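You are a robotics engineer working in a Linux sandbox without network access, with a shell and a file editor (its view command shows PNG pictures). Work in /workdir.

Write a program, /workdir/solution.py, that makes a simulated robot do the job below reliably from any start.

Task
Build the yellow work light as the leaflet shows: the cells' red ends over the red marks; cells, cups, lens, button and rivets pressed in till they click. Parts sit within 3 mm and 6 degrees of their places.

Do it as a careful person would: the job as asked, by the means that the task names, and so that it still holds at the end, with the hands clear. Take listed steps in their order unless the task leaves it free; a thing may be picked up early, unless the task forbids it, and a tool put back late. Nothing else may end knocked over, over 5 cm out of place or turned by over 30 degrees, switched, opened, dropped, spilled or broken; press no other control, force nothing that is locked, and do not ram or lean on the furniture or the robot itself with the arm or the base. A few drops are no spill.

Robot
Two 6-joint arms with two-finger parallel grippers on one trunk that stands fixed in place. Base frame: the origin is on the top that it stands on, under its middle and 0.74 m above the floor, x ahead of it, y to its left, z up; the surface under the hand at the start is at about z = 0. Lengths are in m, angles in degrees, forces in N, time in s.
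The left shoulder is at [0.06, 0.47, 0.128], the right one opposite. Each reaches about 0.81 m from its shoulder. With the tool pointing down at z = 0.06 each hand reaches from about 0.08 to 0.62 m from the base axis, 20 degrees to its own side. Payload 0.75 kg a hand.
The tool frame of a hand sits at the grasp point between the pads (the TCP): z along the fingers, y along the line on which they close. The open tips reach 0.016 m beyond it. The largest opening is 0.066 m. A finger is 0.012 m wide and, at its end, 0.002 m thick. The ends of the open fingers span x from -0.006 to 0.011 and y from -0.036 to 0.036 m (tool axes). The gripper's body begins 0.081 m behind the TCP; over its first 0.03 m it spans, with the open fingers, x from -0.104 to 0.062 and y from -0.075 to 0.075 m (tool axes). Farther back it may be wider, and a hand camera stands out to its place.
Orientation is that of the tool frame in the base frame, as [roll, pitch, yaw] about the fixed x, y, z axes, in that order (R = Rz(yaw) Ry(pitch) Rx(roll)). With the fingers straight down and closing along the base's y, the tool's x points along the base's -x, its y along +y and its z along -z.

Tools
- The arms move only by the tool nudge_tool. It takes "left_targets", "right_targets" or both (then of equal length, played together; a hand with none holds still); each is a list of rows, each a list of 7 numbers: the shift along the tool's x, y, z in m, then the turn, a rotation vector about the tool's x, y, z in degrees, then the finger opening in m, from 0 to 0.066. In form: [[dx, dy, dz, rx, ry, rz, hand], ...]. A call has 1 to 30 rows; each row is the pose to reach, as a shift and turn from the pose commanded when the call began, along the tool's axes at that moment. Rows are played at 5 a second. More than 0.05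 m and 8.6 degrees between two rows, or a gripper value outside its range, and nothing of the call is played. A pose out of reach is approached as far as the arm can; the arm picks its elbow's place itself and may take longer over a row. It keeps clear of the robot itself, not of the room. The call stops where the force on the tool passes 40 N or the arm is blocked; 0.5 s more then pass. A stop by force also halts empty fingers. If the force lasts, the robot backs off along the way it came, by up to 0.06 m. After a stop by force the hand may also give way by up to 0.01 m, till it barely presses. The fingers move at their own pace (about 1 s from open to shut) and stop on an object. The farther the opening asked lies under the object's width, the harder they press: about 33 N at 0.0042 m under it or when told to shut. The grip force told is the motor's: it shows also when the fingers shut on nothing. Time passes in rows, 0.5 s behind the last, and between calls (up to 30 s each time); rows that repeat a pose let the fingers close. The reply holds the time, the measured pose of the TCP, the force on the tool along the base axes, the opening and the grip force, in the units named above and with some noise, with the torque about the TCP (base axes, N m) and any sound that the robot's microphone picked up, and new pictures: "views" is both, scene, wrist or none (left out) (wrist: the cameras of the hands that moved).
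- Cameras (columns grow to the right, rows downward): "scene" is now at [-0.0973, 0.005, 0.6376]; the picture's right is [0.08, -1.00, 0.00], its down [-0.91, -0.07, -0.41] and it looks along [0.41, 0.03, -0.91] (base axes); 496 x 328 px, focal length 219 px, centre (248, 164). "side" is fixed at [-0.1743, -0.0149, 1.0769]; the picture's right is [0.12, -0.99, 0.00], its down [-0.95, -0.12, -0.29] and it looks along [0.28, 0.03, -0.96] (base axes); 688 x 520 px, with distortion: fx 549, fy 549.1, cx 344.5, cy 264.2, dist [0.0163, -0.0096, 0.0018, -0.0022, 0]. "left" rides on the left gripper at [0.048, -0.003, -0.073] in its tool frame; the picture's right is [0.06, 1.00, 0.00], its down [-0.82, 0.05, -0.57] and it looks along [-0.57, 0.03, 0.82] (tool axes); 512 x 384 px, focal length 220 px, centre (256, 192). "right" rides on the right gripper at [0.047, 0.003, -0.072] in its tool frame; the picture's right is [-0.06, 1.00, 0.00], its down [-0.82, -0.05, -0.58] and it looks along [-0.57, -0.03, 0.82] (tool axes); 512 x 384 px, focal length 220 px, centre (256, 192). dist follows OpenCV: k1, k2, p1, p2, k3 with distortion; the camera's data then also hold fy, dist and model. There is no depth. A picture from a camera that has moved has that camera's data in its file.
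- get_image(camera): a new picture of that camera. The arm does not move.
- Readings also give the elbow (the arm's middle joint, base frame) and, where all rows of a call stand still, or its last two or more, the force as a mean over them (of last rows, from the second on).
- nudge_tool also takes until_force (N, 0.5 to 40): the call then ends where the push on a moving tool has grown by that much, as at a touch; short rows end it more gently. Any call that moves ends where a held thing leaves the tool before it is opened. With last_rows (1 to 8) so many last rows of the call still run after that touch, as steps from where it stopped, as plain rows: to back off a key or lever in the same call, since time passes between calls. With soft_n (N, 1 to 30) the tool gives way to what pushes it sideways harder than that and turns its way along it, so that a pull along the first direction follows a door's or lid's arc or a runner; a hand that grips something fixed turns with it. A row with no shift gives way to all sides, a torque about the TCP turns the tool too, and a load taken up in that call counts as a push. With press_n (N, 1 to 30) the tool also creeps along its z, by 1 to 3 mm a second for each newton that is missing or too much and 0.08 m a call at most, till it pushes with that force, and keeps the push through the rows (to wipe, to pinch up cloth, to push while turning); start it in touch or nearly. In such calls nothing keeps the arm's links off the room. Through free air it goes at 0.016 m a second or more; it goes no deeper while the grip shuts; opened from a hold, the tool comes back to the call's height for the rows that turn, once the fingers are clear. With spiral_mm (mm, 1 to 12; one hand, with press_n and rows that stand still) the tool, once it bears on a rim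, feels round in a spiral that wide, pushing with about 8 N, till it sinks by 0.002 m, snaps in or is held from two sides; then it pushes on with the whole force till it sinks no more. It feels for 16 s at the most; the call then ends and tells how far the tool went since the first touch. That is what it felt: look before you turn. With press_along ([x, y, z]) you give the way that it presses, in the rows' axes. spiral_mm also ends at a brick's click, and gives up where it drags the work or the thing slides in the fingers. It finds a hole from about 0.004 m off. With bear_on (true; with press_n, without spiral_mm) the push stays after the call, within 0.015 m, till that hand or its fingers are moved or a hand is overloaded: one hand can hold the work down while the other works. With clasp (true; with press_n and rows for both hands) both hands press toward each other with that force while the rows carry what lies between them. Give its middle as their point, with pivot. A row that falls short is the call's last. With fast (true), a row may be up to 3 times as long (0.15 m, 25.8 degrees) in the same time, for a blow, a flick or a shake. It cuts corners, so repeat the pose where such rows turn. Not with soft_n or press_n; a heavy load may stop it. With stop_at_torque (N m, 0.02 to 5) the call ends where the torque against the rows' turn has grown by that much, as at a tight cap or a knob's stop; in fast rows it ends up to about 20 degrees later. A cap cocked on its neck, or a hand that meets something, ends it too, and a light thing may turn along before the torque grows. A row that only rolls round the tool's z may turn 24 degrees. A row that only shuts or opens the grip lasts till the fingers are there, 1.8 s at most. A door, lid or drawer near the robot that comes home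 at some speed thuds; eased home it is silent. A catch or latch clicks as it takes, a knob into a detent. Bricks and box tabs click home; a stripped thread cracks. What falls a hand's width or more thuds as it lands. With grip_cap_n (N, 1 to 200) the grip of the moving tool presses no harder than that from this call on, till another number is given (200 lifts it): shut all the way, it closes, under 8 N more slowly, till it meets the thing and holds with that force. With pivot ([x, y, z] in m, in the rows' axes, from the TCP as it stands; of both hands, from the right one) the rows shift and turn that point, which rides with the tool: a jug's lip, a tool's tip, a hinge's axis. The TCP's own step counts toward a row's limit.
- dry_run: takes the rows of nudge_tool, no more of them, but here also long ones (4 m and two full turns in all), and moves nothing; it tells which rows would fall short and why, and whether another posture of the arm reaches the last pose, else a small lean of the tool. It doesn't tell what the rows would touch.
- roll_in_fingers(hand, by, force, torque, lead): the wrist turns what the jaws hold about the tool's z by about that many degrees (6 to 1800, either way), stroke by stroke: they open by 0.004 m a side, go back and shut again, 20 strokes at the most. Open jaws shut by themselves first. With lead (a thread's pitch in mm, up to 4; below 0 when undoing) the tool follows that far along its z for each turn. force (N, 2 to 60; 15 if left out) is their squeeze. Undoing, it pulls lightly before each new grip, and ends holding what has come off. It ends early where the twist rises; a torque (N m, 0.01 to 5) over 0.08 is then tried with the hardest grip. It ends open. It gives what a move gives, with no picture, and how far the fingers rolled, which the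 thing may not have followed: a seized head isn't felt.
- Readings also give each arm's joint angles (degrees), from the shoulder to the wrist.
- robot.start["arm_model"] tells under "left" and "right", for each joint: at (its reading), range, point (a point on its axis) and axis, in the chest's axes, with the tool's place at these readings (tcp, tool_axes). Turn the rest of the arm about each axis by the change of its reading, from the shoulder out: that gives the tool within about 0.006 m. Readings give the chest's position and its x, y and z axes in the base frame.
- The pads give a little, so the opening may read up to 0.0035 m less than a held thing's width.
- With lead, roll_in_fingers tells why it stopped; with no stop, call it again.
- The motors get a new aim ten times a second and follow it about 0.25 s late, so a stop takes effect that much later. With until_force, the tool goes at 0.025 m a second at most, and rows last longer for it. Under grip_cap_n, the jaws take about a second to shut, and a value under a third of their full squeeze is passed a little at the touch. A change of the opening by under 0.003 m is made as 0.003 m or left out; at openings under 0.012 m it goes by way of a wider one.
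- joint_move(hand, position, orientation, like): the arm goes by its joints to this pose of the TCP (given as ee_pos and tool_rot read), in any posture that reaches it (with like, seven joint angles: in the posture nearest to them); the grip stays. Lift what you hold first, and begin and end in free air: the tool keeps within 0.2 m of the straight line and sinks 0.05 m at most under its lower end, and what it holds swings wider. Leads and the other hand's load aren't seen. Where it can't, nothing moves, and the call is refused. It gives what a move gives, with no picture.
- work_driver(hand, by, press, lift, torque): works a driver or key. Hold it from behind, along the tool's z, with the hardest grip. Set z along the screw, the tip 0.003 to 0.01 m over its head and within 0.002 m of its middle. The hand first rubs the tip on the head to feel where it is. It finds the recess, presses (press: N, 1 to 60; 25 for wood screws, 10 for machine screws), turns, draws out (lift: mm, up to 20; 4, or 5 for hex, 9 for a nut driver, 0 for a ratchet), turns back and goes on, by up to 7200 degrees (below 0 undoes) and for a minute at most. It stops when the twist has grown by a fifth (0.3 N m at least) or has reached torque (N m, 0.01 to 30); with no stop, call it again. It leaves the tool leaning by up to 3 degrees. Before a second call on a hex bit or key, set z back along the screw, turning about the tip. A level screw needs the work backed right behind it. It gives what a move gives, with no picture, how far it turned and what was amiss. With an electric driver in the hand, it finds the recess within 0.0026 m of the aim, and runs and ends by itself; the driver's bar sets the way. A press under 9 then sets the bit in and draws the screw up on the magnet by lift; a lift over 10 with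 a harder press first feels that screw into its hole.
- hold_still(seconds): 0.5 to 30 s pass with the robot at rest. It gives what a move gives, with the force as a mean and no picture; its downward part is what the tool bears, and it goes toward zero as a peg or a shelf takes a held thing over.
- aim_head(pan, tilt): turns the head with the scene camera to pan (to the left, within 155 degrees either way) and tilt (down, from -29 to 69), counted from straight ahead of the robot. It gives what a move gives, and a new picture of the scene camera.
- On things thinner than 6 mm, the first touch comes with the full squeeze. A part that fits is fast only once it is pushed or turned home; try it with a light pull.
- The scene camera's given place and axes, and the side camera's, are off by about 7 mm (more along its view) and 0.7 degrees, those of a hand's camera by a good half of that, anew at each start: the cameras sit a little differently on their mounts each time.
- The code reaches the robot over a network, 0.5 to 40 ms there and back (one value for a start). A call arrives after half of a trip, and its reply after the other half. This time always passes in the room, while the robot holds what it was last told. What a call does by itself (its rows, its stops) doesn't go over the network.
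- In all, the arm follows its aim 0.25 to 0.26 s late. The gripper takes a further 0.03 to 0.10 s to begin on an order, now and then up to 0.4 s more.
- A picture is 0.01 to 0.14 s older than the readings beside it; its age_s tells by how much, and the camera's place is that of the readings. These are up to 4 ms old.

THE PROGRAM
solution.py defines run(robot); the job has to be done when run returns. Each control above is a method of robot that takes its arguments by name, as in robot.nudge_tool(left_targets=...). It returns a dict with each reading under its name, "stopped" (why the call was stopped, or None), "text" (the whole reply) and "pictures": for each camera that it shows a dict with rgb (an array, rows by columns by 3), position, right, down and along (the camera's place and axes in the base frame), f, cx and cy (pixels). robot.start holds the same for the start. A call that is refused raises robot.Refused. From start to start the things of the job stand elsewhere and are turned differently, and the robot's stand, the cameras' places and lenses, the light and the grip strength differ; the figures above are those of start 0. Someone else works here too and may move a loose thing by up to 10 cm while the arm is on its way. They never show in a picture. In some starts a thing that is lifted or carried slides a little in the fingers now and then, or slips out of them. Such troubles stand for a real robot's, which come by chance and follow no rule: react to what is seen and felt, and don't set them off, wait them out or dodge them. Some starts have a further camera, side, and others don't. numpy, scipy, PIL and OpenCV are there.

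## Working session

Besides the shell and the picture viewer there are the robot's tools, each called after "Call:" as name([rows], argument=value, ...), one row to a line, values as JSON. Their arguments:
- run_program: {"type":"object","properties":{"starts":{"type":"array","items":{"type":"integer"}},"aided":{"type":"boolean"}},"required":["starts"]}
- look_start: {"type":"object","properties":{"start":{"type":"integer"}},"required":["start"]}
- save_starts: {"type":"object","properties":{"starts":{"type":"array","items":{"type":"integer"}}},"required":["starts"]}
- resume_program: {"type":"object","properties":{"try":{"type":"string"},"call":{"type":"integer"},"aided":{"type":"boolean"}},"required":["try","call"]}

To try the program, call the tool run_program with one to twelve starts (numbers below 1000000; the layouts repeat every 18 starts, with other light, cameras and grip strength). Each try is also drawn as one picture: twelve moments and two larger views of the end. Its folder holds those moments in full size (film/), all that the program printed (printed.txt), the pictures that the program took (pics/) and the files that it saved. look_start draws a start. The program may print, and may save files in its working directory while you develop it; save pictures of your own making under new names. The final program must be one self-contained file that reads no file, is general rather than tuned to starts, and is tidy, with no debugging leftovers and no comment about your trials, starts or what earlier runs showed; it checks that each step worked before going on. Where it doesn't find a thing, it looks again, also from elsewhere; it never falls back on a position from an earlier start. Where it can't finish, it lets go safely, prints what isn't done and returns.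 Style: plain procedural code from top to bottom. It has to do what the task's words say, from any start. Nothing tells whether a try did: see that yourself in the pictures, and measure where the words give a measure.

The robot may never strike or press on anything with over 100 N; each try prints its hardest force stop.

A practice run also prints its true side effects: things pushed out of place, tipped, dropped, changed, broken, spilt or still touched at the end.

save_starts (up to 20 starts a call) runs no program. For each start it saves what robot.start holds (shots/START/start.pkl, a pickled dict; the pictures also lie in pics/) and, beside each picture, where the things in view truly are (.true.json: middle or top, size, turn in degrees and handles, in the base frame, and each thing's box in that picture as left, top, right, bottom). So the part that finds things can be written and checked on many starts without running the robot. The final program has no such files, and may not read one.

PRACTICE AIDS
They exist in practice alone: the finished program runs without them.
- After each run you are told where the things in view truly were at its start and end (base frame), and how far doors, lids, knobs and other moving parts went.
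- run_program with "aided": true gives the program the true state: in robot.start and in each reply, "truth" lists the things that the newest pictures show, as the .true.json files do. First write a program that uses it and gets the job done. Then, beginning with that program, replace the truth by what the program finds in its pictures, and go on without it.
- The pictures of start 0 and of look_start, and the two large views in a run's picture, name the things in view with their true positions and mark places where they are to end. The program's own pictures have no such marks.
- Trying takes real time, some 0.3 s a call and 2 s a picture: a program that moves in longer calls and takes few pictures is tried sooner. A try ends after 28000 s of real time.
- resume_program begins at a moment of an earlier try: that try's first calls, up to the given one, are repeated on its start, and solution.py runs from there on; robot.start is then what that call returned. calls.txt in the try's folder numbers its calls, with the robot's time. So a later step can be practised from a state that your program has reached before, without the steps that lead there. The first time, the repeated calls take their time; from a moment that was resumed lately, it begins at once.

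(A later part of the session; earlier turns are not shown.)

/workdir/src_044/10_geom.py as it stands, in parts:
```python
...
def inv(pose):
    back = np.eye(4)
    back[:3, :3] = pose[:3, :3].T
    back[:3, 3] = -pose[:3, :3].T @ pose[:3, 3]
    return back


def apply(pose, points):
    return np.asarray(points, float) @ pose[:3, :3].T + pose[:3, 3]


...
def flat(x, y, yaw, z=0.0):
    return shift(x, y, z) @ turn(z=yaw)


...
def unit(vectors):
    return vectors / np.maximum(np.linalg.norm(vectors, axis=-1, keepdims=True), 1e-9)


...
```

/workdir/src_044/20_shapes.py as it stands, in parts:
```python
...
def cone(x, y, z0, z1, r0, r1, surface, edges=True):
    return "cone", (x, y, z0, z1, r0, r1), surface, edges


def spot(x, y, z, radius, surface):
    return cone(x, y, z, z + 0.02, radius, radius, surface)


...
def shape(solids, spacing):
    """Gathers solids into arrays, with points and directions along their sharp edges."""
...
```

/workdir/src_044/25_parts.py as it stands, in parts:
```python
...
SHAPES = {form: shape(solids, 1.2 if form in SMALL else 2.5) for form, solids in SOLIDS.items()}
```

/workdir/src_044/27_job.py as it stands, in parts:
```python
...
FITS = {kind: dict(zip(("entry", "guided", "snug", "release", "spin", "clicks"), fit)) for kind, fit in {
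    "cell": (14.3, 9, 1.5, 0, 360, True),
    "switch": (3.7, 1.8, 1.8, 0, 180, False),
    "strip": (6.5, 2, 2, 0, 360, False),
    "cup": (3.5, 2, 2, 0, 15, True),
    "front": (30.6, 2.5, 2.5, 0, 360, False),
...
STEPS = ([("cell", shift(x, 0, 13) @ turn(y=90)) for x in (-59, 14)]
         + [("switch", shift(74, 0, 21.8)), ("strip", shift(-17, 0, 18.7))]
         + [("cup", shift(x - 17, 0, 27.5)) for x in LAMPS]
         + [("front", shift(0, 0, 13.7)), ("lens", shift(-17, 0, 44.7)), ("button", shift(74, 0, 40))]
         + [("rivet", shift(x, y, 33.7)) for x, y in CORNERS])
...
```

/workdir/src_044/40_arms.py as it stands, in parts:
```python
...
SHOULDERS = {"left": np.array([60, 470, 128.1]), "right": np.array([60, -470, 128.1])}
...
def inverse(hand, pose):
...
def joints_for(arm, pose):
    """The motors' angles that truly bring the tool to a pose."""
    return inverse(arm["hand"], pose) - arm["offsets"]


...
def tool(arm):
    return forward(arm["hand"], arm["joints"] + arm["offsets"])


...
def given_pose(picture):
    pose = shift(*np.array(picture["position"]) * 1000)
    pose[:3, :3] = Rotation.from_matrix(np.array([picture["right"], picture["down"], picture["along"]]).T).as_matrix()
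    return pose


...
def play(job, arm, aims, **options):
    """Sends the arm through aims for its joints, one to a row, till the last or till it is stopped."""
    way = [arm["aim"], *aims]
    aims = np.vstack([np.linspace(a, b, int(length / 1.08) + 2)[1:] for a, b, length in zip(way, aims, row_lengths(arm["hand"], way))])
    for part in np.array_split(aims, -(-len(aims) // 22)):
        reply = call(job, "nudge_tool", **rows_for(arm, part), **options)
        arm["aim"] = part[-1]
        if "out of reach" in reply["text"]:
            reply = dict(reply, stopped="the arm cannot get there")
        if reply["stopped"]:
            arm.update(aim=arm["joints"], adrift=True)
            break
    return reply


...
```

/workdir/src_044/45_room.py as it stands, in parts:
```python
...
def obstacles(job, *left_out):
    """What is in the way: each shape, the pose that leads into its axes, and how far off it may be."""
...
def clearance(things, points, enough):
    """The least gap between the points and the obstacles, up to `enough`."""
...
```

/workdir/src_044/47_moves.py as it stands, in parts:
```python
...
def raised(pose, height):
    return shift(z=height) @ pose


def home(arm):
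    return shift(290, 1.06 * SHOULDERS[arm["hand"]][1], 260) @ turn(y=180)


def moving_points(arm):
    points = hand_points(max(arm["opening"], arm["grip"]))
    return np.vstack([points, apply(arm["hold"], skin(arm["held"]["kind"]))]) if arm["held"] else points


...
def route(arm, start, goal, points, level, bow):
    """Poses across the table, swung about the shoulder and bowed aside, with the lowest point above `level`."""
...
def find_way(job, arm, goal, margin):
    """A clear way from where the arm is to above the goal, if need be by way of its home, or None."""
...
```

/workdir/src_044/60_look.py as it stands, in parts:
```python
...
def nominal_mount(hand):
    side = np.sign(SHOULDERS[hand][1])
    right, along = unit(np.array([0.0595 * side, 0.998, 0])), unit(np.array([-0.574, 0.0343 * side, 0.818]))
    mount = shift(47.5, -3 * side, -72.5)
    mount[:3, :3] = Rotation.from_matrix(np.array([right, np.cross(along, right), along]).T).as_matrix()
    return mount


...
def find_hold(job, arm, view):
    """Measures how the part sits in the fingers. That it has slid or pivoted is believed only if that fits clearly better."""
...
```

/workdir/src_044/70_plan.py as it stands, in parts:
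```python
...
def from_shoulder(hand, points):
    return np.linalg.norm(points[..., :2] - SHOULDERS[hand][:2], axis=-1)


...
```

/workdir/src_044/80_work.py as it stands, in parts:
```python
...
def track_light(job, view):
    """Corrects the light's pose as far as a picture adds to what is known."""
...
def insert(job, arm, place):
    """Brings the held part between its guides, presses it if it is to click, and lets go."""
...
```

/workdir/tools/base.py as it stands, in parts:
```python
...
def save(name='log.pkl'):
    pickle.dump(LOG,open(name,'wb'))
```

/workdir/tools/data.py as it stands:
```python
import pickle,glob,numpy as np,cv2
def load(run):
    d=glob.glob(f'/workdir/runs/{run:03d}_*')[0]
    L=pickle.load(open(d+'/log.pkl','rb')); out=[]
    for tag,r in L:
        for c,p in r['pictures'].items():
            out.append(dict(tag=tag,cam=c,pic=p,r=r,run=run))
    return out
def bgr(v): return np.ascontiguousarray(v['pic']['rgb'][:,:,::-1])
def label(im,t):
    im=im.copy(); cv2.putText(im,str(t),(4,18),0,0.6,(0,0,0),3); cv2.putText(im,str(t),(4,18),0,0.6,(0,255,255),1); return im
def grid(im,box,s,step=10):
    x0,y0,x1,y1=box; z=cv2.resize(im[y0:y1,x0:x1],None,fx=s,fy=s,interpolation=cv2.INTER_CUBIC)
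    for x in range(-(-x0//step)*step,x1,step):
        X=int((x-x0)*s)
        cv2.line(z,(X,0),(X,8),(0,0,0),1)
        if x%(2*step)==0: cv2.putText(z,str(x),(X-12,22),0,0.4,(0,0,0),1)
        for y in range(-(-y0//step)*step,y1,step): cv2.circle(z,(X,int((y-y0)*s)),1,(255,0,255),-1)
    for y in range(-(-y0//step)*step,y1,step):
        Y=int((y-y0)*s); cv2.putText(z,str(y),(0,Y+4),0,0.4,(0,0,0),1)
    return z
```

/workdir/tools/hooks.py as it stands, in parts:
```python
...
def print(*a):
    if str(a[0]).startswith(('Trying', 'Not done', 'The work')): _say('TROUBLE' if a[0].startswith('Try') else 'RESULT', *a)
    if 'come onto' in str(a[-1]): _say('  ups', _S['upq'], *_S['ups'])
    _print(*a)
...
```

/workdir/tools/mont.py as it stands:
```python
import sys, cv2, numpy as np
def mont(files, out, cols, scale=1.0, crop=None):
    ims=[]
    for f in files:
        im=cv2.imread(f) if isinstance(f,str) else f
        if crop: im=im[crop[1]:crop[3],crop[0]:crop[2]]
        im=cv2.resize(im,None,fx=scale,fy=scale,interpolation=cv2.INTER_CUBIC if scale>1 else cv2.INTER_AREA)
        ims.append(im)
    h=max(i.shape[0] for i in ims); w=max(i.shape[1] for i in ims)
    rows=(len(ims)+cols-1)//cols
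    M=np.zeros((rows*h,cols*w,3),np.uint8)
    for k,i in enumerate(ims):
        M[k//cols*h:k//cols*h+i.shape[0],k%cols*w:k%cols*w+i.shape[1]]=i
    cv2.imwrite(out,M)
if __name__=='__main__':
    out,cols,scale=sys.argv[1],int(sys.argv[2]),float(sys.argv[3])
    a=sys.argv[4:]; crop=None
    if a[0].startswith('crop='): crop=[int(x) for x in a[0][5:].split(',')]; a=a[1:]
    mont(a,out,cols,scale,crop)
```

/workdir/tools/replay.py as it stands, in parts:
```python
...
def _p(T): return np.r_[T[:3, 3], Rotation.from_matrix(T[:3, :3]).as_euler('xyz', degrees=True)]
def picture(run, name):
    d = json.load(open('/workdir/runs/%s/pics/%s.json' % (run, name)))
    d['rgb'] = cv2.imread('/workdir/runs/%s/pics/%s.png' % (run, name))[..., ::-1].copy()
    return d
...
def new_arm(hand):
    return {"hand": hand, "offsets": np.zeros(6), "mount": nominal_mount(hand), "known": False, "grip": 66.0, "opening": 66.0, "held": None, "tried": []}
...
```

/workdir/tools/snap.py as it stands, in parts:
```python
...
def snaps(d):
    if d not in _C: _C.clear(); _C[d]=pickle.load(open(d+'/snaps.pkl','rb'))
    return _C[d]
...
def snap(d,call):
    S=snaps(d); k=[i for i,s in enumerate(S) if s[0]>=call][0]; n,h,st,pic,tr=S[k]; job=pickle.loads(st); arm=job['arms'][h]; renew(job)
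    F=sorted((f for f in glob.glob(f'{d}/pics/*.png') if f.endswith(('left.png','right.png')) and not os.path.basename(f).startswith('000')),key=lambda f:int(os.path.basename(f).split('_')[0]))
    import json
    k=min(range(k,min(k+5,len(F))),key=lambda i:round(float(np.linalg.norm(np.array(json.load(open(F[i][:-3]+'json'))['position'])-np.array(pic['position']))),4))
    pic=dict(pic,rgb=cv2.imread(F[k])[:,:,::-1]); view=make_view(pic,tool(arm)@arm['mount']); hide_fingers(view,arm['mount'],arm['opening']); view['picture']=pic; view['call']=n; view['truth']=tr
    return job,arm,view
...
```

View /workdir/v/a.png

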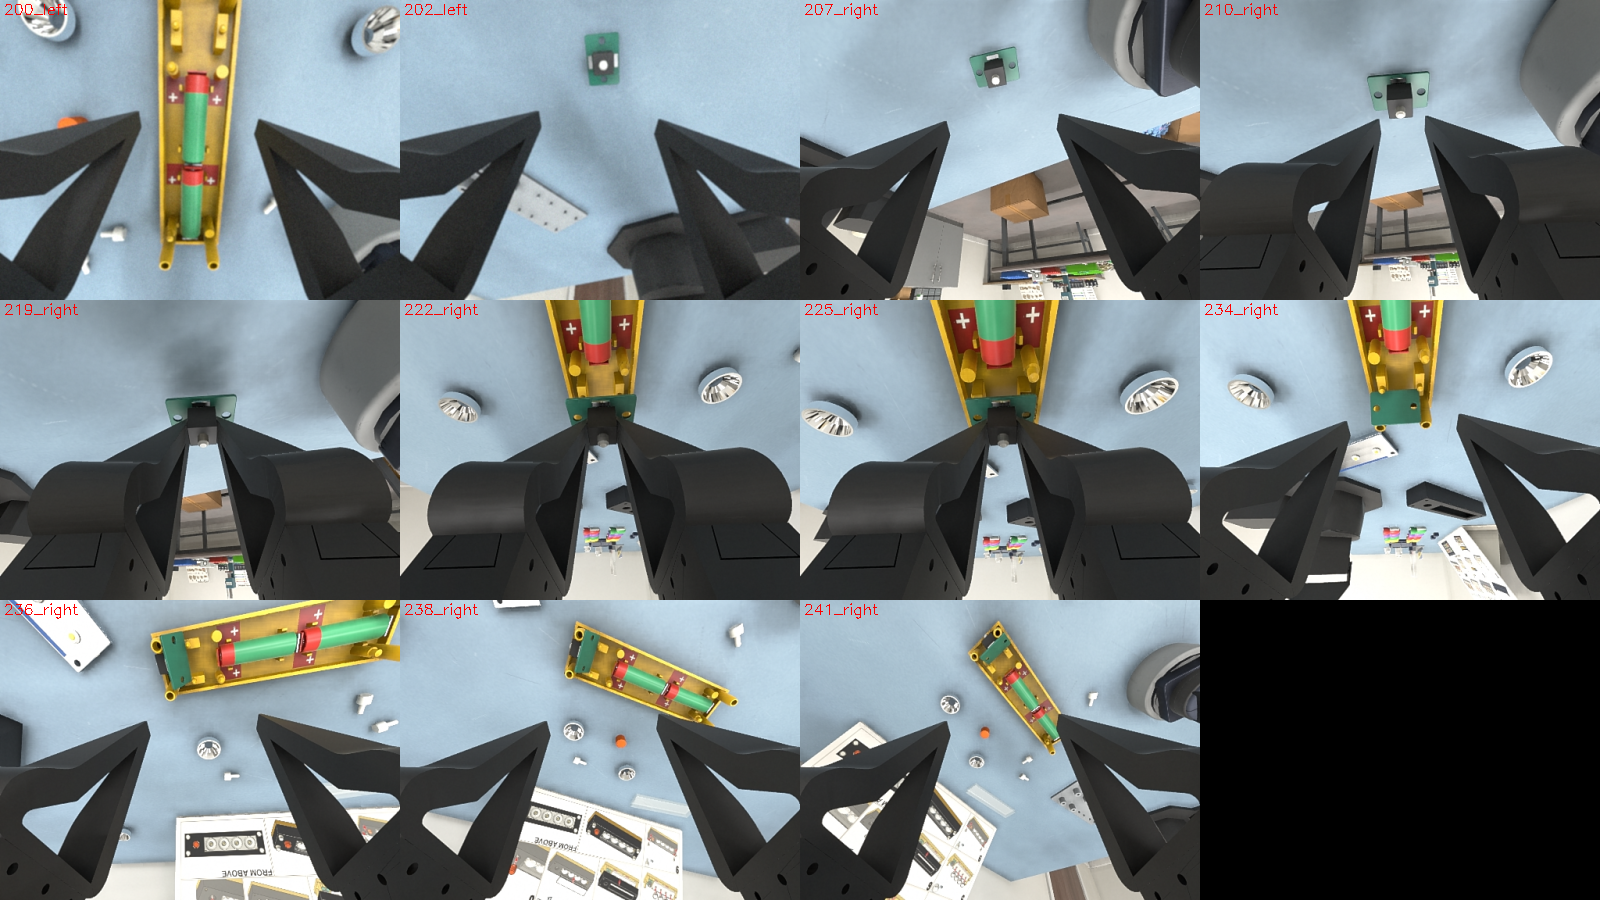

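View /workdir/runs/044_start9207/film.png

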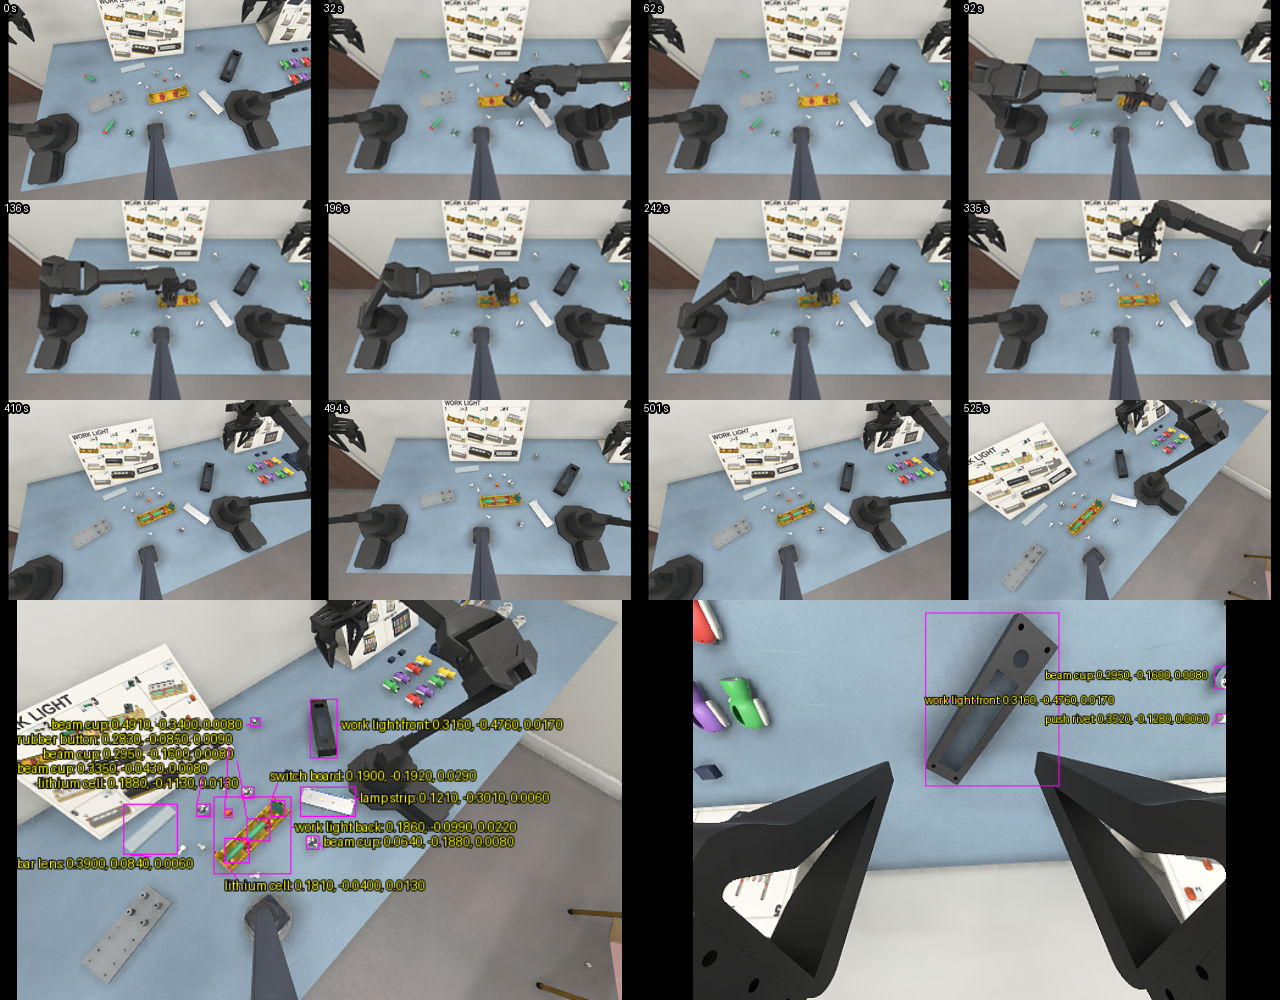

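```bash
cd /workdir; tail -42 runs/044_start9207/calls.txt | tr '\n' ';' | sed 's/nudge_tool/n/g'; echo; ls runs/044_start9207/pics | grep png | tail -22 | tr '\n' ' '; for f in $(ls runs/044_start9207/pics/*.json | tail -5); do echo; echo $f; cat $f | tr -d ' \n' | cut -c1-300; done
```

```text
209 420.0 s n;210 420.8 s n;211 423.5 s n;212 424.3 s n;213 426.5 s n;214 427.3 s n;215 430.6 s n;216 434.4 s n;217 435.2 s n;218 439.2 s n;219 442.5 s n;220 445.7 s n;221 446.4 s n;222 450.5 s n;223 453.6 s n;224 454.3 s n;225 458.3 s n;226 459.0 s n;227 464.3 s n;228 468.1 s n;229 468.8 s n;230 472.9 s n;231 476.0 s n;232 478.7 s n;233 479.5 s n;234 483.3 s n;235 484.1 s n;236 486.8 s n;237 487.5 s n;238 492.9 s n;239 494.4 s aim_head;240 497.4 s aim_head;241 500.8 s aim_head;242 504.4 s aim_head;243 508.1 s aim_head;244 514.8 s n;245 518.1 s n;246 518.8 s n;247 521.6 s n;248 522.4 s n;249 524.6 s n;250 525.4 s n;
244_scene.png 245_scene.png 246_scene.png 248_right.png 250_right.png 252_right.png 255_left.png 260_right.png 263_right.png 265_right.png 269_left.png 273_right.png 275_right.png 277_right.png 280_scene.png 281_scene.png 282_scene.png 283_scene.png 284_scene.png 287_left.png 289_left.png 291_left.png 
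runs/044_start9207/pics/283_scene.json
{"position":[-0.1117,0.0482,0.6421],"right":[0.7063,-0.7079,0.0],"down":[-0.6248,-0.6233,-0.4702],"along":[0.3329,0.3321,-0.8826],"f":214.6,"cx":248.0,"cy":164.0,"age_s":0.023}

runs/044_start9207/pics/284_scene.json
{"position":[-0.1118,-0.0483,0.6421],"right":[-0.708,-0.7062,0.0],"down":[-0.6232,0.6248,-0.4704],"along":[0.3321,-0.333,-0.8825],"f":214.6,"cx":248.0,"cy":164.0,"age_s":0.043}

runs/044_start9207/pics/287_left.json
{"position":[-0.0311,0.1464,0.1629],"right":[-0.0301,-0.9561,0.2914],"down":[-0.8058,0.1957,0.5589],"along":[-0.5914,-0.2179,-0.7763],"f":219.8,"cx":256.0,"cy":192.0,"age_s":0.023}

runs/044_start9207/pics/289_left.json
{"position":[-0.0572,0.1673,0.2098],"right":[0.4546,-0.848,0.2725],"down":[-0.7835,-0.2353,0.5751],"along":[-0.4235,-0.4751,-0.7713],"f":219.8,"cx":256.0,"cy":192.0,"age_s":0.033}

runs/044_start9207/pics/291_left.json
{"position":[-0.0591,0.1792,0.2497],"right":[0.4559,-0.8454,0.2783],"down":[-0.7832,-0.2325,0.5766],"along":[-0.4228,-0.4808,-0.7682],"f":219.8,"cx":256.0,"cy":192.0,"age_s":0.028}
```

```bash
cd /workdir; cat > /tmp/t1.py <<'E'
import sys; sys.path.insert(0,'tools')
exec(open('tools/replay.py').read())
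arm=new_arm('left'); pic=picture('044_start9207','291_left')
T=given_pose(pic)@inv(nominal_mount('left')); arm['joints']=inverse('left',T); print(_p(T),arm['joints'])
job={'leaflet':flat(449,-16,-1.5),'things':[],'arms':{'left':arm}}
points=moving_points(arm)
for level in (16,75,150):
    poses=route(arm,tool(arm),raised(home(arm),10),points,level,(0,0)); way=np.array([joints_for(arm,p) for p in poses])
    print(level, way[[0,3,6,9,12,-1]], [round(clearance(obstacles(job),apply(p,points),50)) for p in poses])
print(find_way(job,arm,home(arm),14) is not None)
E
python3 /tmp/t1.py; python3 - <<'E'
import glob,json,numpy as np
P=[]
for f in glob.glob('/workdir/shots/*/pics/*.true.json'):
    d=json.load(open(f)); d=d['things'] if isinstance(d,dict) else d
    for t in d:
        c=t.get('centre') or t.get('middle')
        if c and any(k in t['name'] for k in ('light','switch','cell','cup','lens','button','rivet','strip')): P.append((round(c[0]*1000),round(c[1]*1000),t['name']))
P=sorted(set(P)); print(P[:12]); print(P[-5:])
E
```

```text
[-93.5 138.  181.6 163.8   0.8  24.6] [-121.9   -4.5  105.8   14.    69.6   29.6]
16 [[-121.9   -4.5  105.8   14.    69.6   29.6]
 [-109.4   -6.3  105.8   12.6   72.2   27.4]
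 [ -97.    -8.2  105.8   11.3   74.9   25.2]
 [ -84.5  -10.   105.9    9.9   77.6   23. ]
 [ -72.   -11.9  105.9    8.6   80.3   20.8]
 [   7.   -23.5  105.3    0.    98.2    7. ]] [32, 8, -18, -23, -1, 14, 27, 39, 48, 50, 50, 50, 50, 50, 50, 50, 50, 50, 50, 50, 50, 50, 50, 50, 50, 50, 50, 50, 50, 50, 50, 50]
75 [[-121.9   -4.5  105.8   14.    69.6   29.6]
 [-109.4   -6.3  105.8   12.6   72.2   27.4]
 [ -97.    -8.2  105.8   11.3   74.9   25.2]
 [ -84.5  -10.   105.9    9.9   77.6   23. ]
 [ -72.   -11.9  105.9    8.6   80.3   20.8]
 [   7.   -23.5  105.3    0.    98.2    7. ]] [32, 8, -18, -23, -1, 14, 27, 39, 48, 50, 50, 50, 50, 50, 50, 50, 50, 50, 50, 50, 50, 50, 50, 50, 50, 50, 50, 50, 50, 50, 50, 50]
150 [[-121.9   -4.5  105.8   14.    69.6   29.6]
 [-109.4   -6.3  105.8   12.6   72.2   27.4]
 [ -97.    -8.2  105.8   11.3   74.9   25.2]
 [ -84.5  -10.   105.9    9.9   77.6   23. ]
 [ -72.   -11.9  105.9    8.6   80.3   20.8]
 [   7.   -23.5  105.3    0.    98.2    7. ]] [32, 8, -18, -23, -1, 14, 27, 39, 48, 50, 50, 50, 50, 50, 50, 50, 50, 50, 50, 50, 50, 50, 50, 50, 50, 50, 50, 50, 50, 50, 50, 50]
False
[(-34, 164, 'lithium cell'), (-18, 191, 'switch board'), (-18, 282, 'rubber button'), (14, -88, 'beam cup'), (22, 125, 'switch board'), (51, -259, 'beam cup'), (52, 285, 'rubber button'), (59, 191, 'lithium cell'), (60, 221, 'lithium cell'), (64, -188, 'beam cup'), (67, -89, 'lamp strip'), (71, 325, 'lithium cell')]
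[(507, -198, 'work light front'), (518, -264, 'beam cup'), (530, -405, 'beam cup'), (551, 255, 'lithium cell'), (562, -340, 'beam cup')]
```

```bash
cd /workdir; cat > solution.py <<'E'
def run(robot):
    s = robot.start
    print({k: s[k] for k in s if k.startswith('right')})
    robot.get_image(camera='right')
E
sed -n 139,146p runs/045_start9261/calls.txt | tr '\n' ';'
```

```text
139 279.8 s nudge_tool;140 281.2 s nudge_tool;141 282.6 s nudge_tool;142 283.9 s nudge_tool;143 285.0 s nudge_tool;144 286.4 s nudge_tool;145 287.9 s nudge_tool;146 288.6 s nudge_tool;
```

Call:
resume_program(try="044_start9207", call=193, aided=true)

```text
start 9207: the program ran to its end; ended at 378 s after 1 calls; force stops 0; side effects: wl board is still touched; picture: runs/046_start9207/film.png
truly, at the start (base frame, m): work light back middle [0.186, -0.089, 0.022], turned -84.0 degrees; switch board middle [0.022, 0.125, 0.012], turned 158.0 degrees; lamp strip middle [0.121, -0.301, 0.006], turned -152.0 degrees; work light front middle [0.316, -0.476, 0.017], turned 143.0 degrees; lithium cell middle [0.352, 0.326, 0.009], turned 54.0 degrees; lithium cell middle [0.06, 0.221, 0.009], turned 139.0 degrees; beam cup middle [0.335, -0.043, 0.008], turned -149.0 degrees; beam cup middle [0.295, -0.16, 0.008], turned -145.0 degrees; beam cup middle [0.064, -0.188, 0.008], turned 73.0 degrees; beam cup middle [0.491, -0.34, 0.008], turned -77.0 degrees; bar lens middle [0.39, 0.084, 0.006], turned -81.0 degrees; rubber button middle [0.283, -0.085, 0.009], turned 137.0 degrees; push rivet middle [0.252, 0.017, 0.006], turned 47.0 degrees; push rivet middle [0.352, -0.128, 0.006], turned 130.0 degrees; push rivet middle [0.101, -0.034, 0.006], turned 10.0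 degrees; push rivet middle [0.281, 0.058, 0.006], turned 21.0 degrees
truly, at the end (base frame, m): work light back middle [0.186, -0.091, 0.022], turned -84.0 degrees; switch board middle [0.194, -0.164, 0.034], turned -85.0 degrees; lamp strip middle [0.121, -0.301, 0.006], turned -152.0 degrees; work light front middle [0.316, -0.476, 0.017], turned 143.0 degrees; lithium cell middle [0.188, -0.105, 0.013], turned -85.0 degrees; lithium cell middle [0.181, -0.032, 0.013], turned -84.0 degrees; beam cup middle [0.335, -0.043, 0.008], turned -149.0 degrees; beam cup middle [0.295, -0.16, 0.008], turned -145.0 degrees; beam cup middle [0.064, -0.188, 0.008], turned 73.0 degrees; beam cup middle [0.491, -0.34, 0.008], turned -77.0 degrees; bar lens middle [0.39, 0.084, 0.006], turned -81.0 degrees; rubber button middle [0.283, -0.085, 0.009], turned 137.0 degrees; push rivet middle [0.252, 0.017, 0.006], turned 47.0 degrees; push rivet middle [0.352, -0.128, 0.006], turned 130.0 degrees; push rivet middle [0.101, -0.034, 0.006], turned 10.0 degrees; push rivet middle [0.281, 0.058, 0.006], turned 21.0 degrees
{'right_ee_pos': [0.2005, -0.1674, 0.0474], 'right_tool_rot': [180.0, 21.7, 99.9], 'right_force': [-0.5, 0.4, 11.1], 'right_mean force': [-0.25, -0.25, 10.52], 'right_torque': [-0.1, 0.3, -0.14], 'right_opening': 0.0148, 'right_grasp_force': 33.1, 'right_joint angles': [71.2, 17.1, 0.0, 106.0, -10.5, 76.3, 155.5], 'right_elbow': [0.1071, -0.3319, 0.3969], "right joints allow a turn about the tool's z of": [20.0, -330.0]}
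```

Call:
resume_program(try="044_start9207", call=194, aided=true)

```text
start 9207: the program ran to its end; ended at 380 s after 1 calls; force stops 0; side effects: wl case is still touched; wl board is still touched; picture: runs/047_start9207/film.png
truly, at the start (base frame, m): work light back middle [0.186, -0.089, 0.022], turned -84.0 degrees; switch board middle [0.022, 0.125, 0.012], turned 158.0 degrees; lamp strip middle [0.121, -0.301, 0.006], turned -152.0 degrees; work light front middle [0.316, -0.476, 0.017], turned 143.0 degrees; lithium cell middle [0.352, 0.326, 0.009], turned 54.0 degrees; lithium cell middle [0.06, 0.221, 0.009], turned 139.0 degrees; beam cup middle [0.335, -0.043, 0.008], turned -149.0 degrees; beam cup middle [0.295, -0.16, 0.008], turned -145.0 degrees; beam cup middle [0.064, -0.188, 0.008], turned 73.0 degrees; beam cup middle [0.491, -0.34, 0.008], turned -77.0 degrees; bar lens middle [0.39, 0.084, 0.006], turned -81.0 degrees; rubber button middle [0.283, -0.085, 0.009], turned 137.0 degrees; push rivet middle [0.252, 0.017, 0.006], turned 47.0 degrees; push rivet middle [0.352, -0.128, 0.006], turned 130.0 degrees; push rivet middle [0.101, -0.034, 0.006], turned 10.0 degrees; push rivet middle [0.281, 0.058, 0.006], turned 21.0 degrees
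truly, at the end (base frame, m): work light back middle [0.186, -0.091, 0.022], turned -84.0 degrees; switch board middle [0.193, -0.164, 0.034], turned -84.0 degrees; lamp strip middle [0.121, -0.301, 0.006], turned -152.0 degrees; work light front middle [0.316, -0.476, 0.017], turned 143.0 degrees; lithium cell middle [0.188, -0.105, 0.013], turned -85.0 degrees; lithium cell middle [0.181, -0.032, 0.013], turned -84.0 degrees; beam cup middle [0.335, -0.043, 0.008], turned -149.0 degrees; beam cup middle [0.295, -0.16, 0.008], turned -145.0 degrees; beam cup middle [0.064, -0.188, 0.008], turned 73.0 degrees; beam cup middle [0.491, -0.34, 0.008], turned -77.0 degrees; bar lens middle [0.39, 0.084, 0.006], turned -81.0 degrees; rubber button middle [0.283, -0.085, 0.009], turned 137.0 degrees; push rivet middle [0.252, 0.017, 0.006], turned 47.0 degrees; push rivet middle [0.352, -0.128, 0.006], turned 130.0 degrees; push rivet middle [0.101, -0.034, 0.006], turned 10.0 degrees; push rivet middle [0.281, 0.058, 0.006], turned 21.0 degrees
{'right_ee_pos': [0.2003, -0.1671, 0.0442], 'right_tool_rot': [-179.8, 21.8, 100.0], 'right_force': [0.6, 3.4, 5.2], 'right_mean force': [0.07, 0.17, 4.61], 'right_torque': [-0.16, 0.0, -0.05], 'right_opening': 0.0212, 'right_grasp_force': 0.0, 'right_joint angles': [71.2, 17.6, 0.0, 106.1, -10.4, 75.9, 155.5], 'right_elbow': [0.1071, -0.3309, 0.3959], "right joints allow a turn about the tool's z of": [20.0, -330.0]}
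```

Call:
resume_program(try="044_start9207", call=195, aided=true)

```text
start 9207: the program ran to its end; ended at 381 s after 1 calls; force stops 0; side effects: none; picture: runs/048_start9207/film.png
truly, at the start (base frame, m): work light back middle [0.186, -0.089, 0.022], turned -84.0 degrees; switch board middle [0.022, 0.125, 0.012], turned 158.0 degrees; lamp strip middle [0.121, -0.301, 0.006], turned -152.0 degrees; work light front middle [0.316, -0.476, 0.017], turned 143.0 degrees; lithium cell middle [0.352, 0.326, 0.009], turned 54.0 degrees; lithium cell middle [0.06, 0.221, 0.009], turned 139.0 degrees; beam cup middle [0.335, -0.043, 0.008], turned -149.0 degrees; beam cup middle [0.295, -0.16, 0.008], turned -145.0 degrees; beam cup middle [0.064, -0.188, 0.008], turned 73.0 degrees; beam cup middle [0.491, -0.34, 0.008], turned -77.0 degrees; bar lens middle [0.39, 0.084, 0.006], turned -81.0 degrees; rubber button middle [0.283, -0.085, 0.009], turned 137.0 degrees; push rivet middle [0.252, 0.017, 0.006], turned 47.0 degrees; push rivet middle [0.352, -0.128, 0.006], turned 130.0 degrees; push rivet middle [0.101, -0.034, 0.006], turned 10.0 degrees; push rivet middle [0.281, 0.058, 0.006], turned 21.0 degrees
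truly, at the end (base frame, m): work light back middle [0.186, -0.099, 0.022], turned -85.0 degrees; switch board middle [0.19, -0.192, 0.029], turned 96.0 degrees; lamp strip middle [0.121, -0.301, 0.006], turned -152.0 degrees; work light front middle [0.316, -0.476, 0.017], turned 143.0 degrees; lithium cell middle [0.188, -0.113, 0.013], turned -85.0 degrees; lithium cell middle [0.181, -0.04, 0.013], turned -84.0 degrees; beam cup middle [0.335, -0.043, 0.008], turned -149.0 degrees; beam cup middle [0.295, -0.16, 0.008], turned -145.0 degrees; beam cup middle [0.064, -0.188, 0.008], turned 73.0 degrees; beam cup middle [0.491, -0.34, 0.008], turned -77.0 degrees; bar lens middle [0.39, 0.084, 0.006], turned -81.0 degrees; rubber button middle [0.283, -0.085, 0.009], turned 137.0 degrees; push rivet middle [0.252, 0.017, 0.006], turned 47.0 degrees; push rivet middle [0.352, -0.128, 0.006], turned 130.0 degrees; push rivet middle [0.101, -0.034, 0.006], turned 10.0 degrees; push rivet middle [0.281, 0.058, 0.006], turned 21.0 degrees
{'right_ee_pos': [0.1992, -0.1681, 0.0885], 'right_tool_rot': [-179.9, 21.6, 99.6], 'right_force': [0.8, -1.0, -7.7], 'right_torque': [0.33, 0.02, 0.01], 'right_opening': 0.023, 'right_grasp_force': 0.1, 'right_joint angles': [71.2, 13.2, 0.0, 103.0, -10.1, 83.1, 154.5], 'right_elbow': [0.1009, -0.3502, 0.407], "right joints allow a turn about the tool's z of": [20.0, -330.0]}
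```

```bash
cd /workdir; cp src_044/../src_044/10_geom.py /tmp/x.py; cat src_044/[0-9]*.py > solution.py; cat > /tmp/t2.py <<'E'
import sys; sys.argv=['x']; __name__='m'
exec(open('/workdir/tools/snap.py').read())
rows=[]
for d in sorted(glob.glob('/workdir/runs/0[34]*_start*')):
    if not os.path.exists(d+'/snaps.pkl'): continue
    try: S=snaps(d)
    except Exception as e: continue
    for n,h,st,pic,tr in S:
        if not tr or n>260: continue
        job=pickle.loads(st); arm=job['arms'][h]
        if not arm['held'] or arm['held']['kind']!='cell': continue
        rel=inv(job['back']['pose'])@tool(arm)@arm['hold']
        if not (25<rel[2,3]<39 and abs(rel[1,3])<6 and min(abs(rel[0,3]+59),abs(rel[0,3]-14))<6): continue
        T=tr['things'] if isinstance(tr,dict) else tr
        b=[t for t in T if 'light back' in t['name']]; c=[t for t in T if 'cell' in t['name'] and t['centre'][2]>0.02]
        if not b or not c: continue
        job,arm,view=snap(d,n); find_hold(job,arm,view); track_light(job,view)
        rel=inv(job['back']['pose'])@tool(arm)@arm['hold']
        true=apply(inv(flat(b[0]['centre'][0]*1000,b[0]['centre'][1]*1000,b[0]['yaw'])),np.array(c[0]['centre'])*1000)
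        tx=(inv(job['back']['pose'])@tool(arm))[:3,0]; rad=unit((tool(arm)[:3,3]-SHOULDERS[h])*(1,1,0))
        e=true-rel[:3,3]
        rows.append((int(d.split('start')[1])%18,h=='left',e[0]*np.sign(tx[0]),e[2],tx[2],tool(arm)[:3,0]@rad,from_shoulder(h,tool(arm)[:3,3]),np.sign(tx[0])))
R=np.array(rows); np.save('/tmp/cellerr.npy',R); print(len(R), R[:,2].mean(), R[:,2].std(), R[:,3].mean(), R[:,3].std())
for L in range(18):
    r=R[R[:,0]==L]
    if len(r): print(L,len(r),'ex',r[:,2].round(1),'ez %.1f'%r[:,3].mean(),'rad %.1f'%r[:,5].mean(),'reach %.0f'%r[:,6].mean())
print(np.corrcoef(R[:,2:].T)[0].round(2))
E
python3 /tmp/t2.py
```

```text
165 0.09903147945869696 5.727690724466704 -0.04553689087442319 0.39874736972416946
0 17 ex [-0.2  0.4 -0.4 -0.7 -0.3 -0.  73.2 -0.3 -0.9 -0.2 -0.2 -0.2 -1.  -0.4 -0.1 -0.3 -0.7] ez -0.1 rad 0.1 reach 522
1 8 ex [-0.4  0.3 -1.1  0.1 -1.  -0.3 -0.2 -0.9] ez 0.0 rad 0.2 reach 406
2 10 ex [-0.2  0.3  0.5 -0.7 -0.8 -0.3  0.2 -0.3 -0.8 -0.5] ez -0.1 rad -0.1 reach 456
3 10 ex [-0.6 -0.7 -0.1  0.4 -0.1 -0.5 -0.2  0.1  0.3 -0.3] ez 0.1 rad -0.1 reach 439
4 8 ex [ 0.3 -1.3 -0.4 -0.9 -0.1  0.5 -0.8  0.6] ez -0.3 rad -0.1 reach 532
5 8 ex [-0.8 -0.6 -0.1  0.1 -1.1 -0.2  0.   0.7] ez 0.0 rad -0.1 reach 518
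6 10 ex [-0.5 -0.1 -0.2  0.3  0.1 -0.2 -0.9 -0.1 -0.3 -0.1] ez -0.1 rad -0.4 reach 479
7 8 ex [-0.9 -0.3  0.4 -0.2 -1.1 -0.9 -0.5 -0.2] ez -0.1 rad -0.0 reach 404
8 6 ex [-0.3 -1.  -0.4  0.5 -1.2 -0.9] ez -0.3 rad -0.1 reach 542
9 14 ex [-1.  -1.4 -0.8 -0.9 -0.6  0.2  0.2 -0.4 -0.9  0.3  0.5 -0.9 -0.2 -1.3] ez -0.1 rad -0.7 reach 542
10 10 ex [-1.2  0.2 -0.5  0.6 -1.2  0.4 -0.5 -0.4 -0.8  0.2] ez -0.1 rad 0.1 reach 502
11 8 ex [-0.9 -0.6 -0.5 -1.3  0.4 -0.2 -1.   0.1] ez -0.3 rad -0.2 reach 453
12 8 ex [ 0.2 -0.7  0.1 -0.3 -0.6 -0.8 -0.2  0.6] ez 0.0 rad -0.1 reach 536
13 8 ex [-0.2  0.1 -0.1 -0.6 -1.6 -0.2 -0.9 -0.8] ez 0.1 rad -0.0 reach 463
14 8 ex [-0.2 -0.1 -0.4 -0.1 -0.1  0.1  0.2 -0.7] ez -0.0 rad -0.2 reach 483
15 8 ex [-0.5 -0.6  0.1  0.5 -0.2 -1.  -1.1 -0.4] ez -0.1 rad -0.2 reach 459
16 8 ex [ 0.8 -0.  -0.2 -0.4 -0.3  0.1 -0.4 -0.6] ez 0.2 rad 0.1 reach 455
17 8 ex [-1.  -0.5 -0.5  0.1 -0.2 -1.  -1.  -0.5] ez 0.3 rad -0.0 reach 512
[ 1.   -0.11  0.01  0.    0.06  0.07]
```

```bash
cd /workdir; python3 - <<'E'
import numpy as np
R=np.load('/tmp/cellerr.npy'); R=R[abs(R[:,2])<5]
for s in (-1,1): r=R[R[:,7]==s]; print('red end toward camera' if s>0 else 'green end toward camera',len(r),r[:,2].mean().round(2),r[:,2].std().round(2))
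for lo,hi in ((-1,-0.25),(-0.25,-0.08),(-0.08,0.08),(0.08,0.25),(0.25,1)):
    r=R[(R[:,4]>lo)&(R[:,4]<=hi)]
    if len(r): print('lean',lo,hi,len(r),r[:,2].mean().round(2),r[:,2].std().round(2))
for s in (0,1): r=R[R[:,1]==s]; print('left' if s else 'right',len(r),r[:,2].mean().round(2))
import glob,json
for f in glob.glob('/workdir/shots/*/pics/*.true.json')[:3]:
    d=json.load(open(f)); d=d['things'] if isinstance(d,dict) else d
    print([t['size'] for t in d if 'cell' in t['name']])
E
```

```text
green end toward camera 78 -0.35 0.52
red end toward camera 86 -0.34 0.47
lean -0.25 -0.08 6 -1.03 0.58
lean -0.08 0.08 153 -0.34 0.47
lean 0.25 1 5 0.21 0.35
right 7 -0.58
left 157 -0.34
[[0.065, 0.018, 0.018], [0.065, 0.018, 0.018]]
[[0.065, 0.018, 0.018], [0.065, 0.018, 0.018]]
[[0.065, 0.018, 0.018], [0.065, 0.018, 0.018]]
```

```bash
cd /workdir; cat > /tmp/t3.py <<'E'
import sys,copy; sys.argv=['x']; __name__='m'
exec(open('/workdir/tools/snap.py').read())
def cell(h,ch=0.6): return [spot(0,0,-h-0.02,7.3,"mat"),cone(0,0,-h,-h+ch,9-ch,9,"green"),cone(0,0,-h+ch,20.3,9,9,"green"),cone(0,0,20.3,h-ch,8.9,8.9,"red"),cone(0,0,h-ch,h,8.9,8.9-ch,"red")]
V={'32.3':cell(32.3),'32.5':cell(32.5),'32.7':cell(32.7),'32.5/.3':cell(32.5,0.3)}
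V={k:shape(v,2.5) for k,v in V.items()}
rows=[]
for d in sorted(glob.glob('/workdir/runs/0[34]*_start*')):
    if not os.path.exists(d+'/snaps.pkl'): continue
    try: S=snaps(d)
    except Exception as e: continue
    for n,h,st,pic,tr in S:
        if not tr or n>260: continue
        job=pickle.loads(st); arm=job['arms'][h]
        if not arm['held'] or arm['held']['kind']!='cell': continue
        rel=inv(job['back']['pose'])@tool(arm)@arm['hold']
        if not (25<rel[2,3]<39 and abs(rel[1,3])<6 and min(abs(rel[0,3]+59),abs(rel[0,3]-14))<6): continue
        T=tr['things'] if isinstance(tr,dict) else tr
        b=[t for t in T if 'light back' in t['name']]; c=[t for t in T if 'cell' in t['name'] and t['centre'][2]>0.02]
        if not b or not c: continue
        true=apply(inv(flat(b[0]['centre'][0]*1000,b[0]['centre'][1]*1000,b[0]['yaw'])),np.array(c[0]['centre'])*1000)
        job,arm,view=snap(d,n); h0,b0=arm['hold'],job['back']['pose']; row=[]
        for k,v in V.items():
            SHAPES['cell']=v; arm['hold']=h0; job['back']['pose']=b0
            find_hold(job,arm,view); track_light(job,view)
            rel=inv(job['back']['pose'])@tool(arm)@arm['hold']; tx=(inv(job['back']['pose'])@tool(arm))[:3,0]
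            row.append((true-rel[:3,3])[0]*np.sign(tx[0]))
        rows.append(row+[tx[2],np.sign(tx[0])])
R=np.array(rows); R=R[abs(R[:,0])<5]
print(list(V)); print(R[:,:4].mean(0),R[:,:4].std(0))
for lo,hi in ((-1,-0.08),(-0.08,0.08),(0.08,1)): print(lo,hi,R[(R[:,4]>lo)&(R[:,4]<=hi),:4].mean(0))
for s in (-1,1): print(s,R[R[:,5]==s,:4].mean(0))
E
python3 /tmp/t3.py
```

```text
['32.3', '32.5', '32.7', '32.5/.3']
[-0.35 -0.29 -0.24 -0.3 ] [0.5  0.5  0.56 0.51]
-1 -0.08 [-1.03 -0.91 -0.79 -0.88]
-0.08 0.08 [-0.34 -0.28 -0.23 -0.29]
0.08 1 [0.21 0.2  0.19 0.2 ]
-1 [-0.35 -0.24 -0.15 -0.23]
1 [-0.34 -0.34 -0.32 -0.36]
```

```bash
cd /workdir; cat > /tmp/t4.py <<'E'
import sys,copy; sys.argv=['x']; __name__='m'
exec(open('/workdir/tools/snap.py').read())
from multiprocessing import Pool
NAME={'cell':'cell','switch':'switch','strip':'strip','cup':'cup','front':'light front','lens':'lens','button':'button','rivet':'rivet'}
def one(d):
    rows=[]
    try: S=snaps(d)
    except Exception as e: return rows
    for n,h,st,pic,tr in S:
        if not tr: continue
        job=pickle.loads(st); arm=job['arms'][h]
        if not arm['held'] or arm['held']['kind'] not in FITS: continue
        kind=arm['held']['kind']; fit=FITS[kind]
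        rel=inv(job['back']['pose'])@tool(arm)@arm['hold']
        offs=[rel[:3,3]-s[:3,3] for k,s in STEPS if k==kind]; off=min(offs,key=np.linalg.norm)
        if not (np.linalg.norm(off[:2])<5 and abs(off[2]-fit['entry']-5)<4): continue
        T=tr['things'] if isinstance(tr,dict) else tr
        b=[t for t in T if 'light back' in t['name']]; c=[t for t in T if NAME[kind] in t['name']]
        if not b or not c: continue
        B=inv(flat(b[0]['centre'][0]*1000,b[0]['centre'][1]*1000,b[0]['yaw']))
        job,arm,view=snap(d,n); find_hold(job,arm,view); track_light(job,view)
        rel=inv(job['back']['pose'])@tool(arm)@arm['hold']; t=inv(job['back']['pose'])@tool(arm)
        mid=apply(rel,(0,0,0 if kind=='cell' else SHAPES[kind]['high'][2]/2))
        e=min((apply(B,np.array(x['centre'])*1000)-mid for x in c),key=np.linalg.norm)
        if np.linalg.norm(e[:2])>4: continue
        y=unit(t[:3,1]*(1,1,0)); x=np.cross(y,(0,0,-1))
        rows.append((kind,e@x,e@y*(1 if h=='left' else 1),e[2],t[2,0],h=='left'))
    return rows
ds=[d for d in sorted(glob.glob('/workdir/runs/0[34]*_start*')) if os.path.exists(d+'/snaps.pkl')]
with Pool(4) as p: rows=sum(p.map(one,ds),[])
pickle.dump(rows,open('/tmp/allerr.pkl','wb'))
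for k in NAME:
    R=np.array([r[1:] for r in rows if r[0]==k],float)
    if len(R): print(k,len(R),'mean',R[:,:3].mean(0),'std',R[:,:3].std(0),'slope x/lean %.1f'%np.polyfit(R[:,3],R[:,0],1)[0],'y left %.2f right %.2f'%(R[R[:,4]==1,1].mean(),R[R[:,4]==0,1].mean()))
E
sed -i 's/__name__=.m.//' /tmp/t4.py; sed -i "s#exec(open('/workdir/tools/snap.py').read())#exec(open('/workdir/tools/snap.py').read().split('if __name__')[0])#" /tmp/t4.py; nproc; OMP_NUM_THREADS=1 timeout 560 python3 /tmp/t4.py
```

```text
2
cell 272 mean [-0.38 -0.01 -0.1 ] std [0.49 0.43 0.44] slope x/lean 0.7 y left -0.01 right -0.03
switch 76 mean [0.33 0.01 1.56] std [0.55 0.49 0.46] slope x/lean -1.1 y left 0.04 right -0.11
strip 84 mean [-0.23  0.02  0.62] std [1.14 0.51 1.23] slope x/lean -1.4 y left -0.06 right 0.07
cup 243 mean [-0.24  0.04  0.31] std [0.68 0.59 1.6 ] slope x/lean 1.7 y left 0.10 right 0.01
front 167 mean [ 0.41 -0.13  0.83] std [0.79 0.6  0.56] slope x/lean -0.3 y left -0.24 right 0.04
lens 147 mean [ 0.01 -0.16  0.67] std [1.56 0.71 0.9 ] slope x/lean -0.2 y left -0.13 right -0.19
button 63 mean [-0.78  0.29 -0.6 ] std [0.8  0.79 0.69] slope x/lean 0.5 y left 0.30 right 0.25
rivet 293 mean [ 0.52 -0.05 -0.71] std [1.12 0.71 1.11] slope x/lean 1.3 y left -0.12 right 0.19
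```

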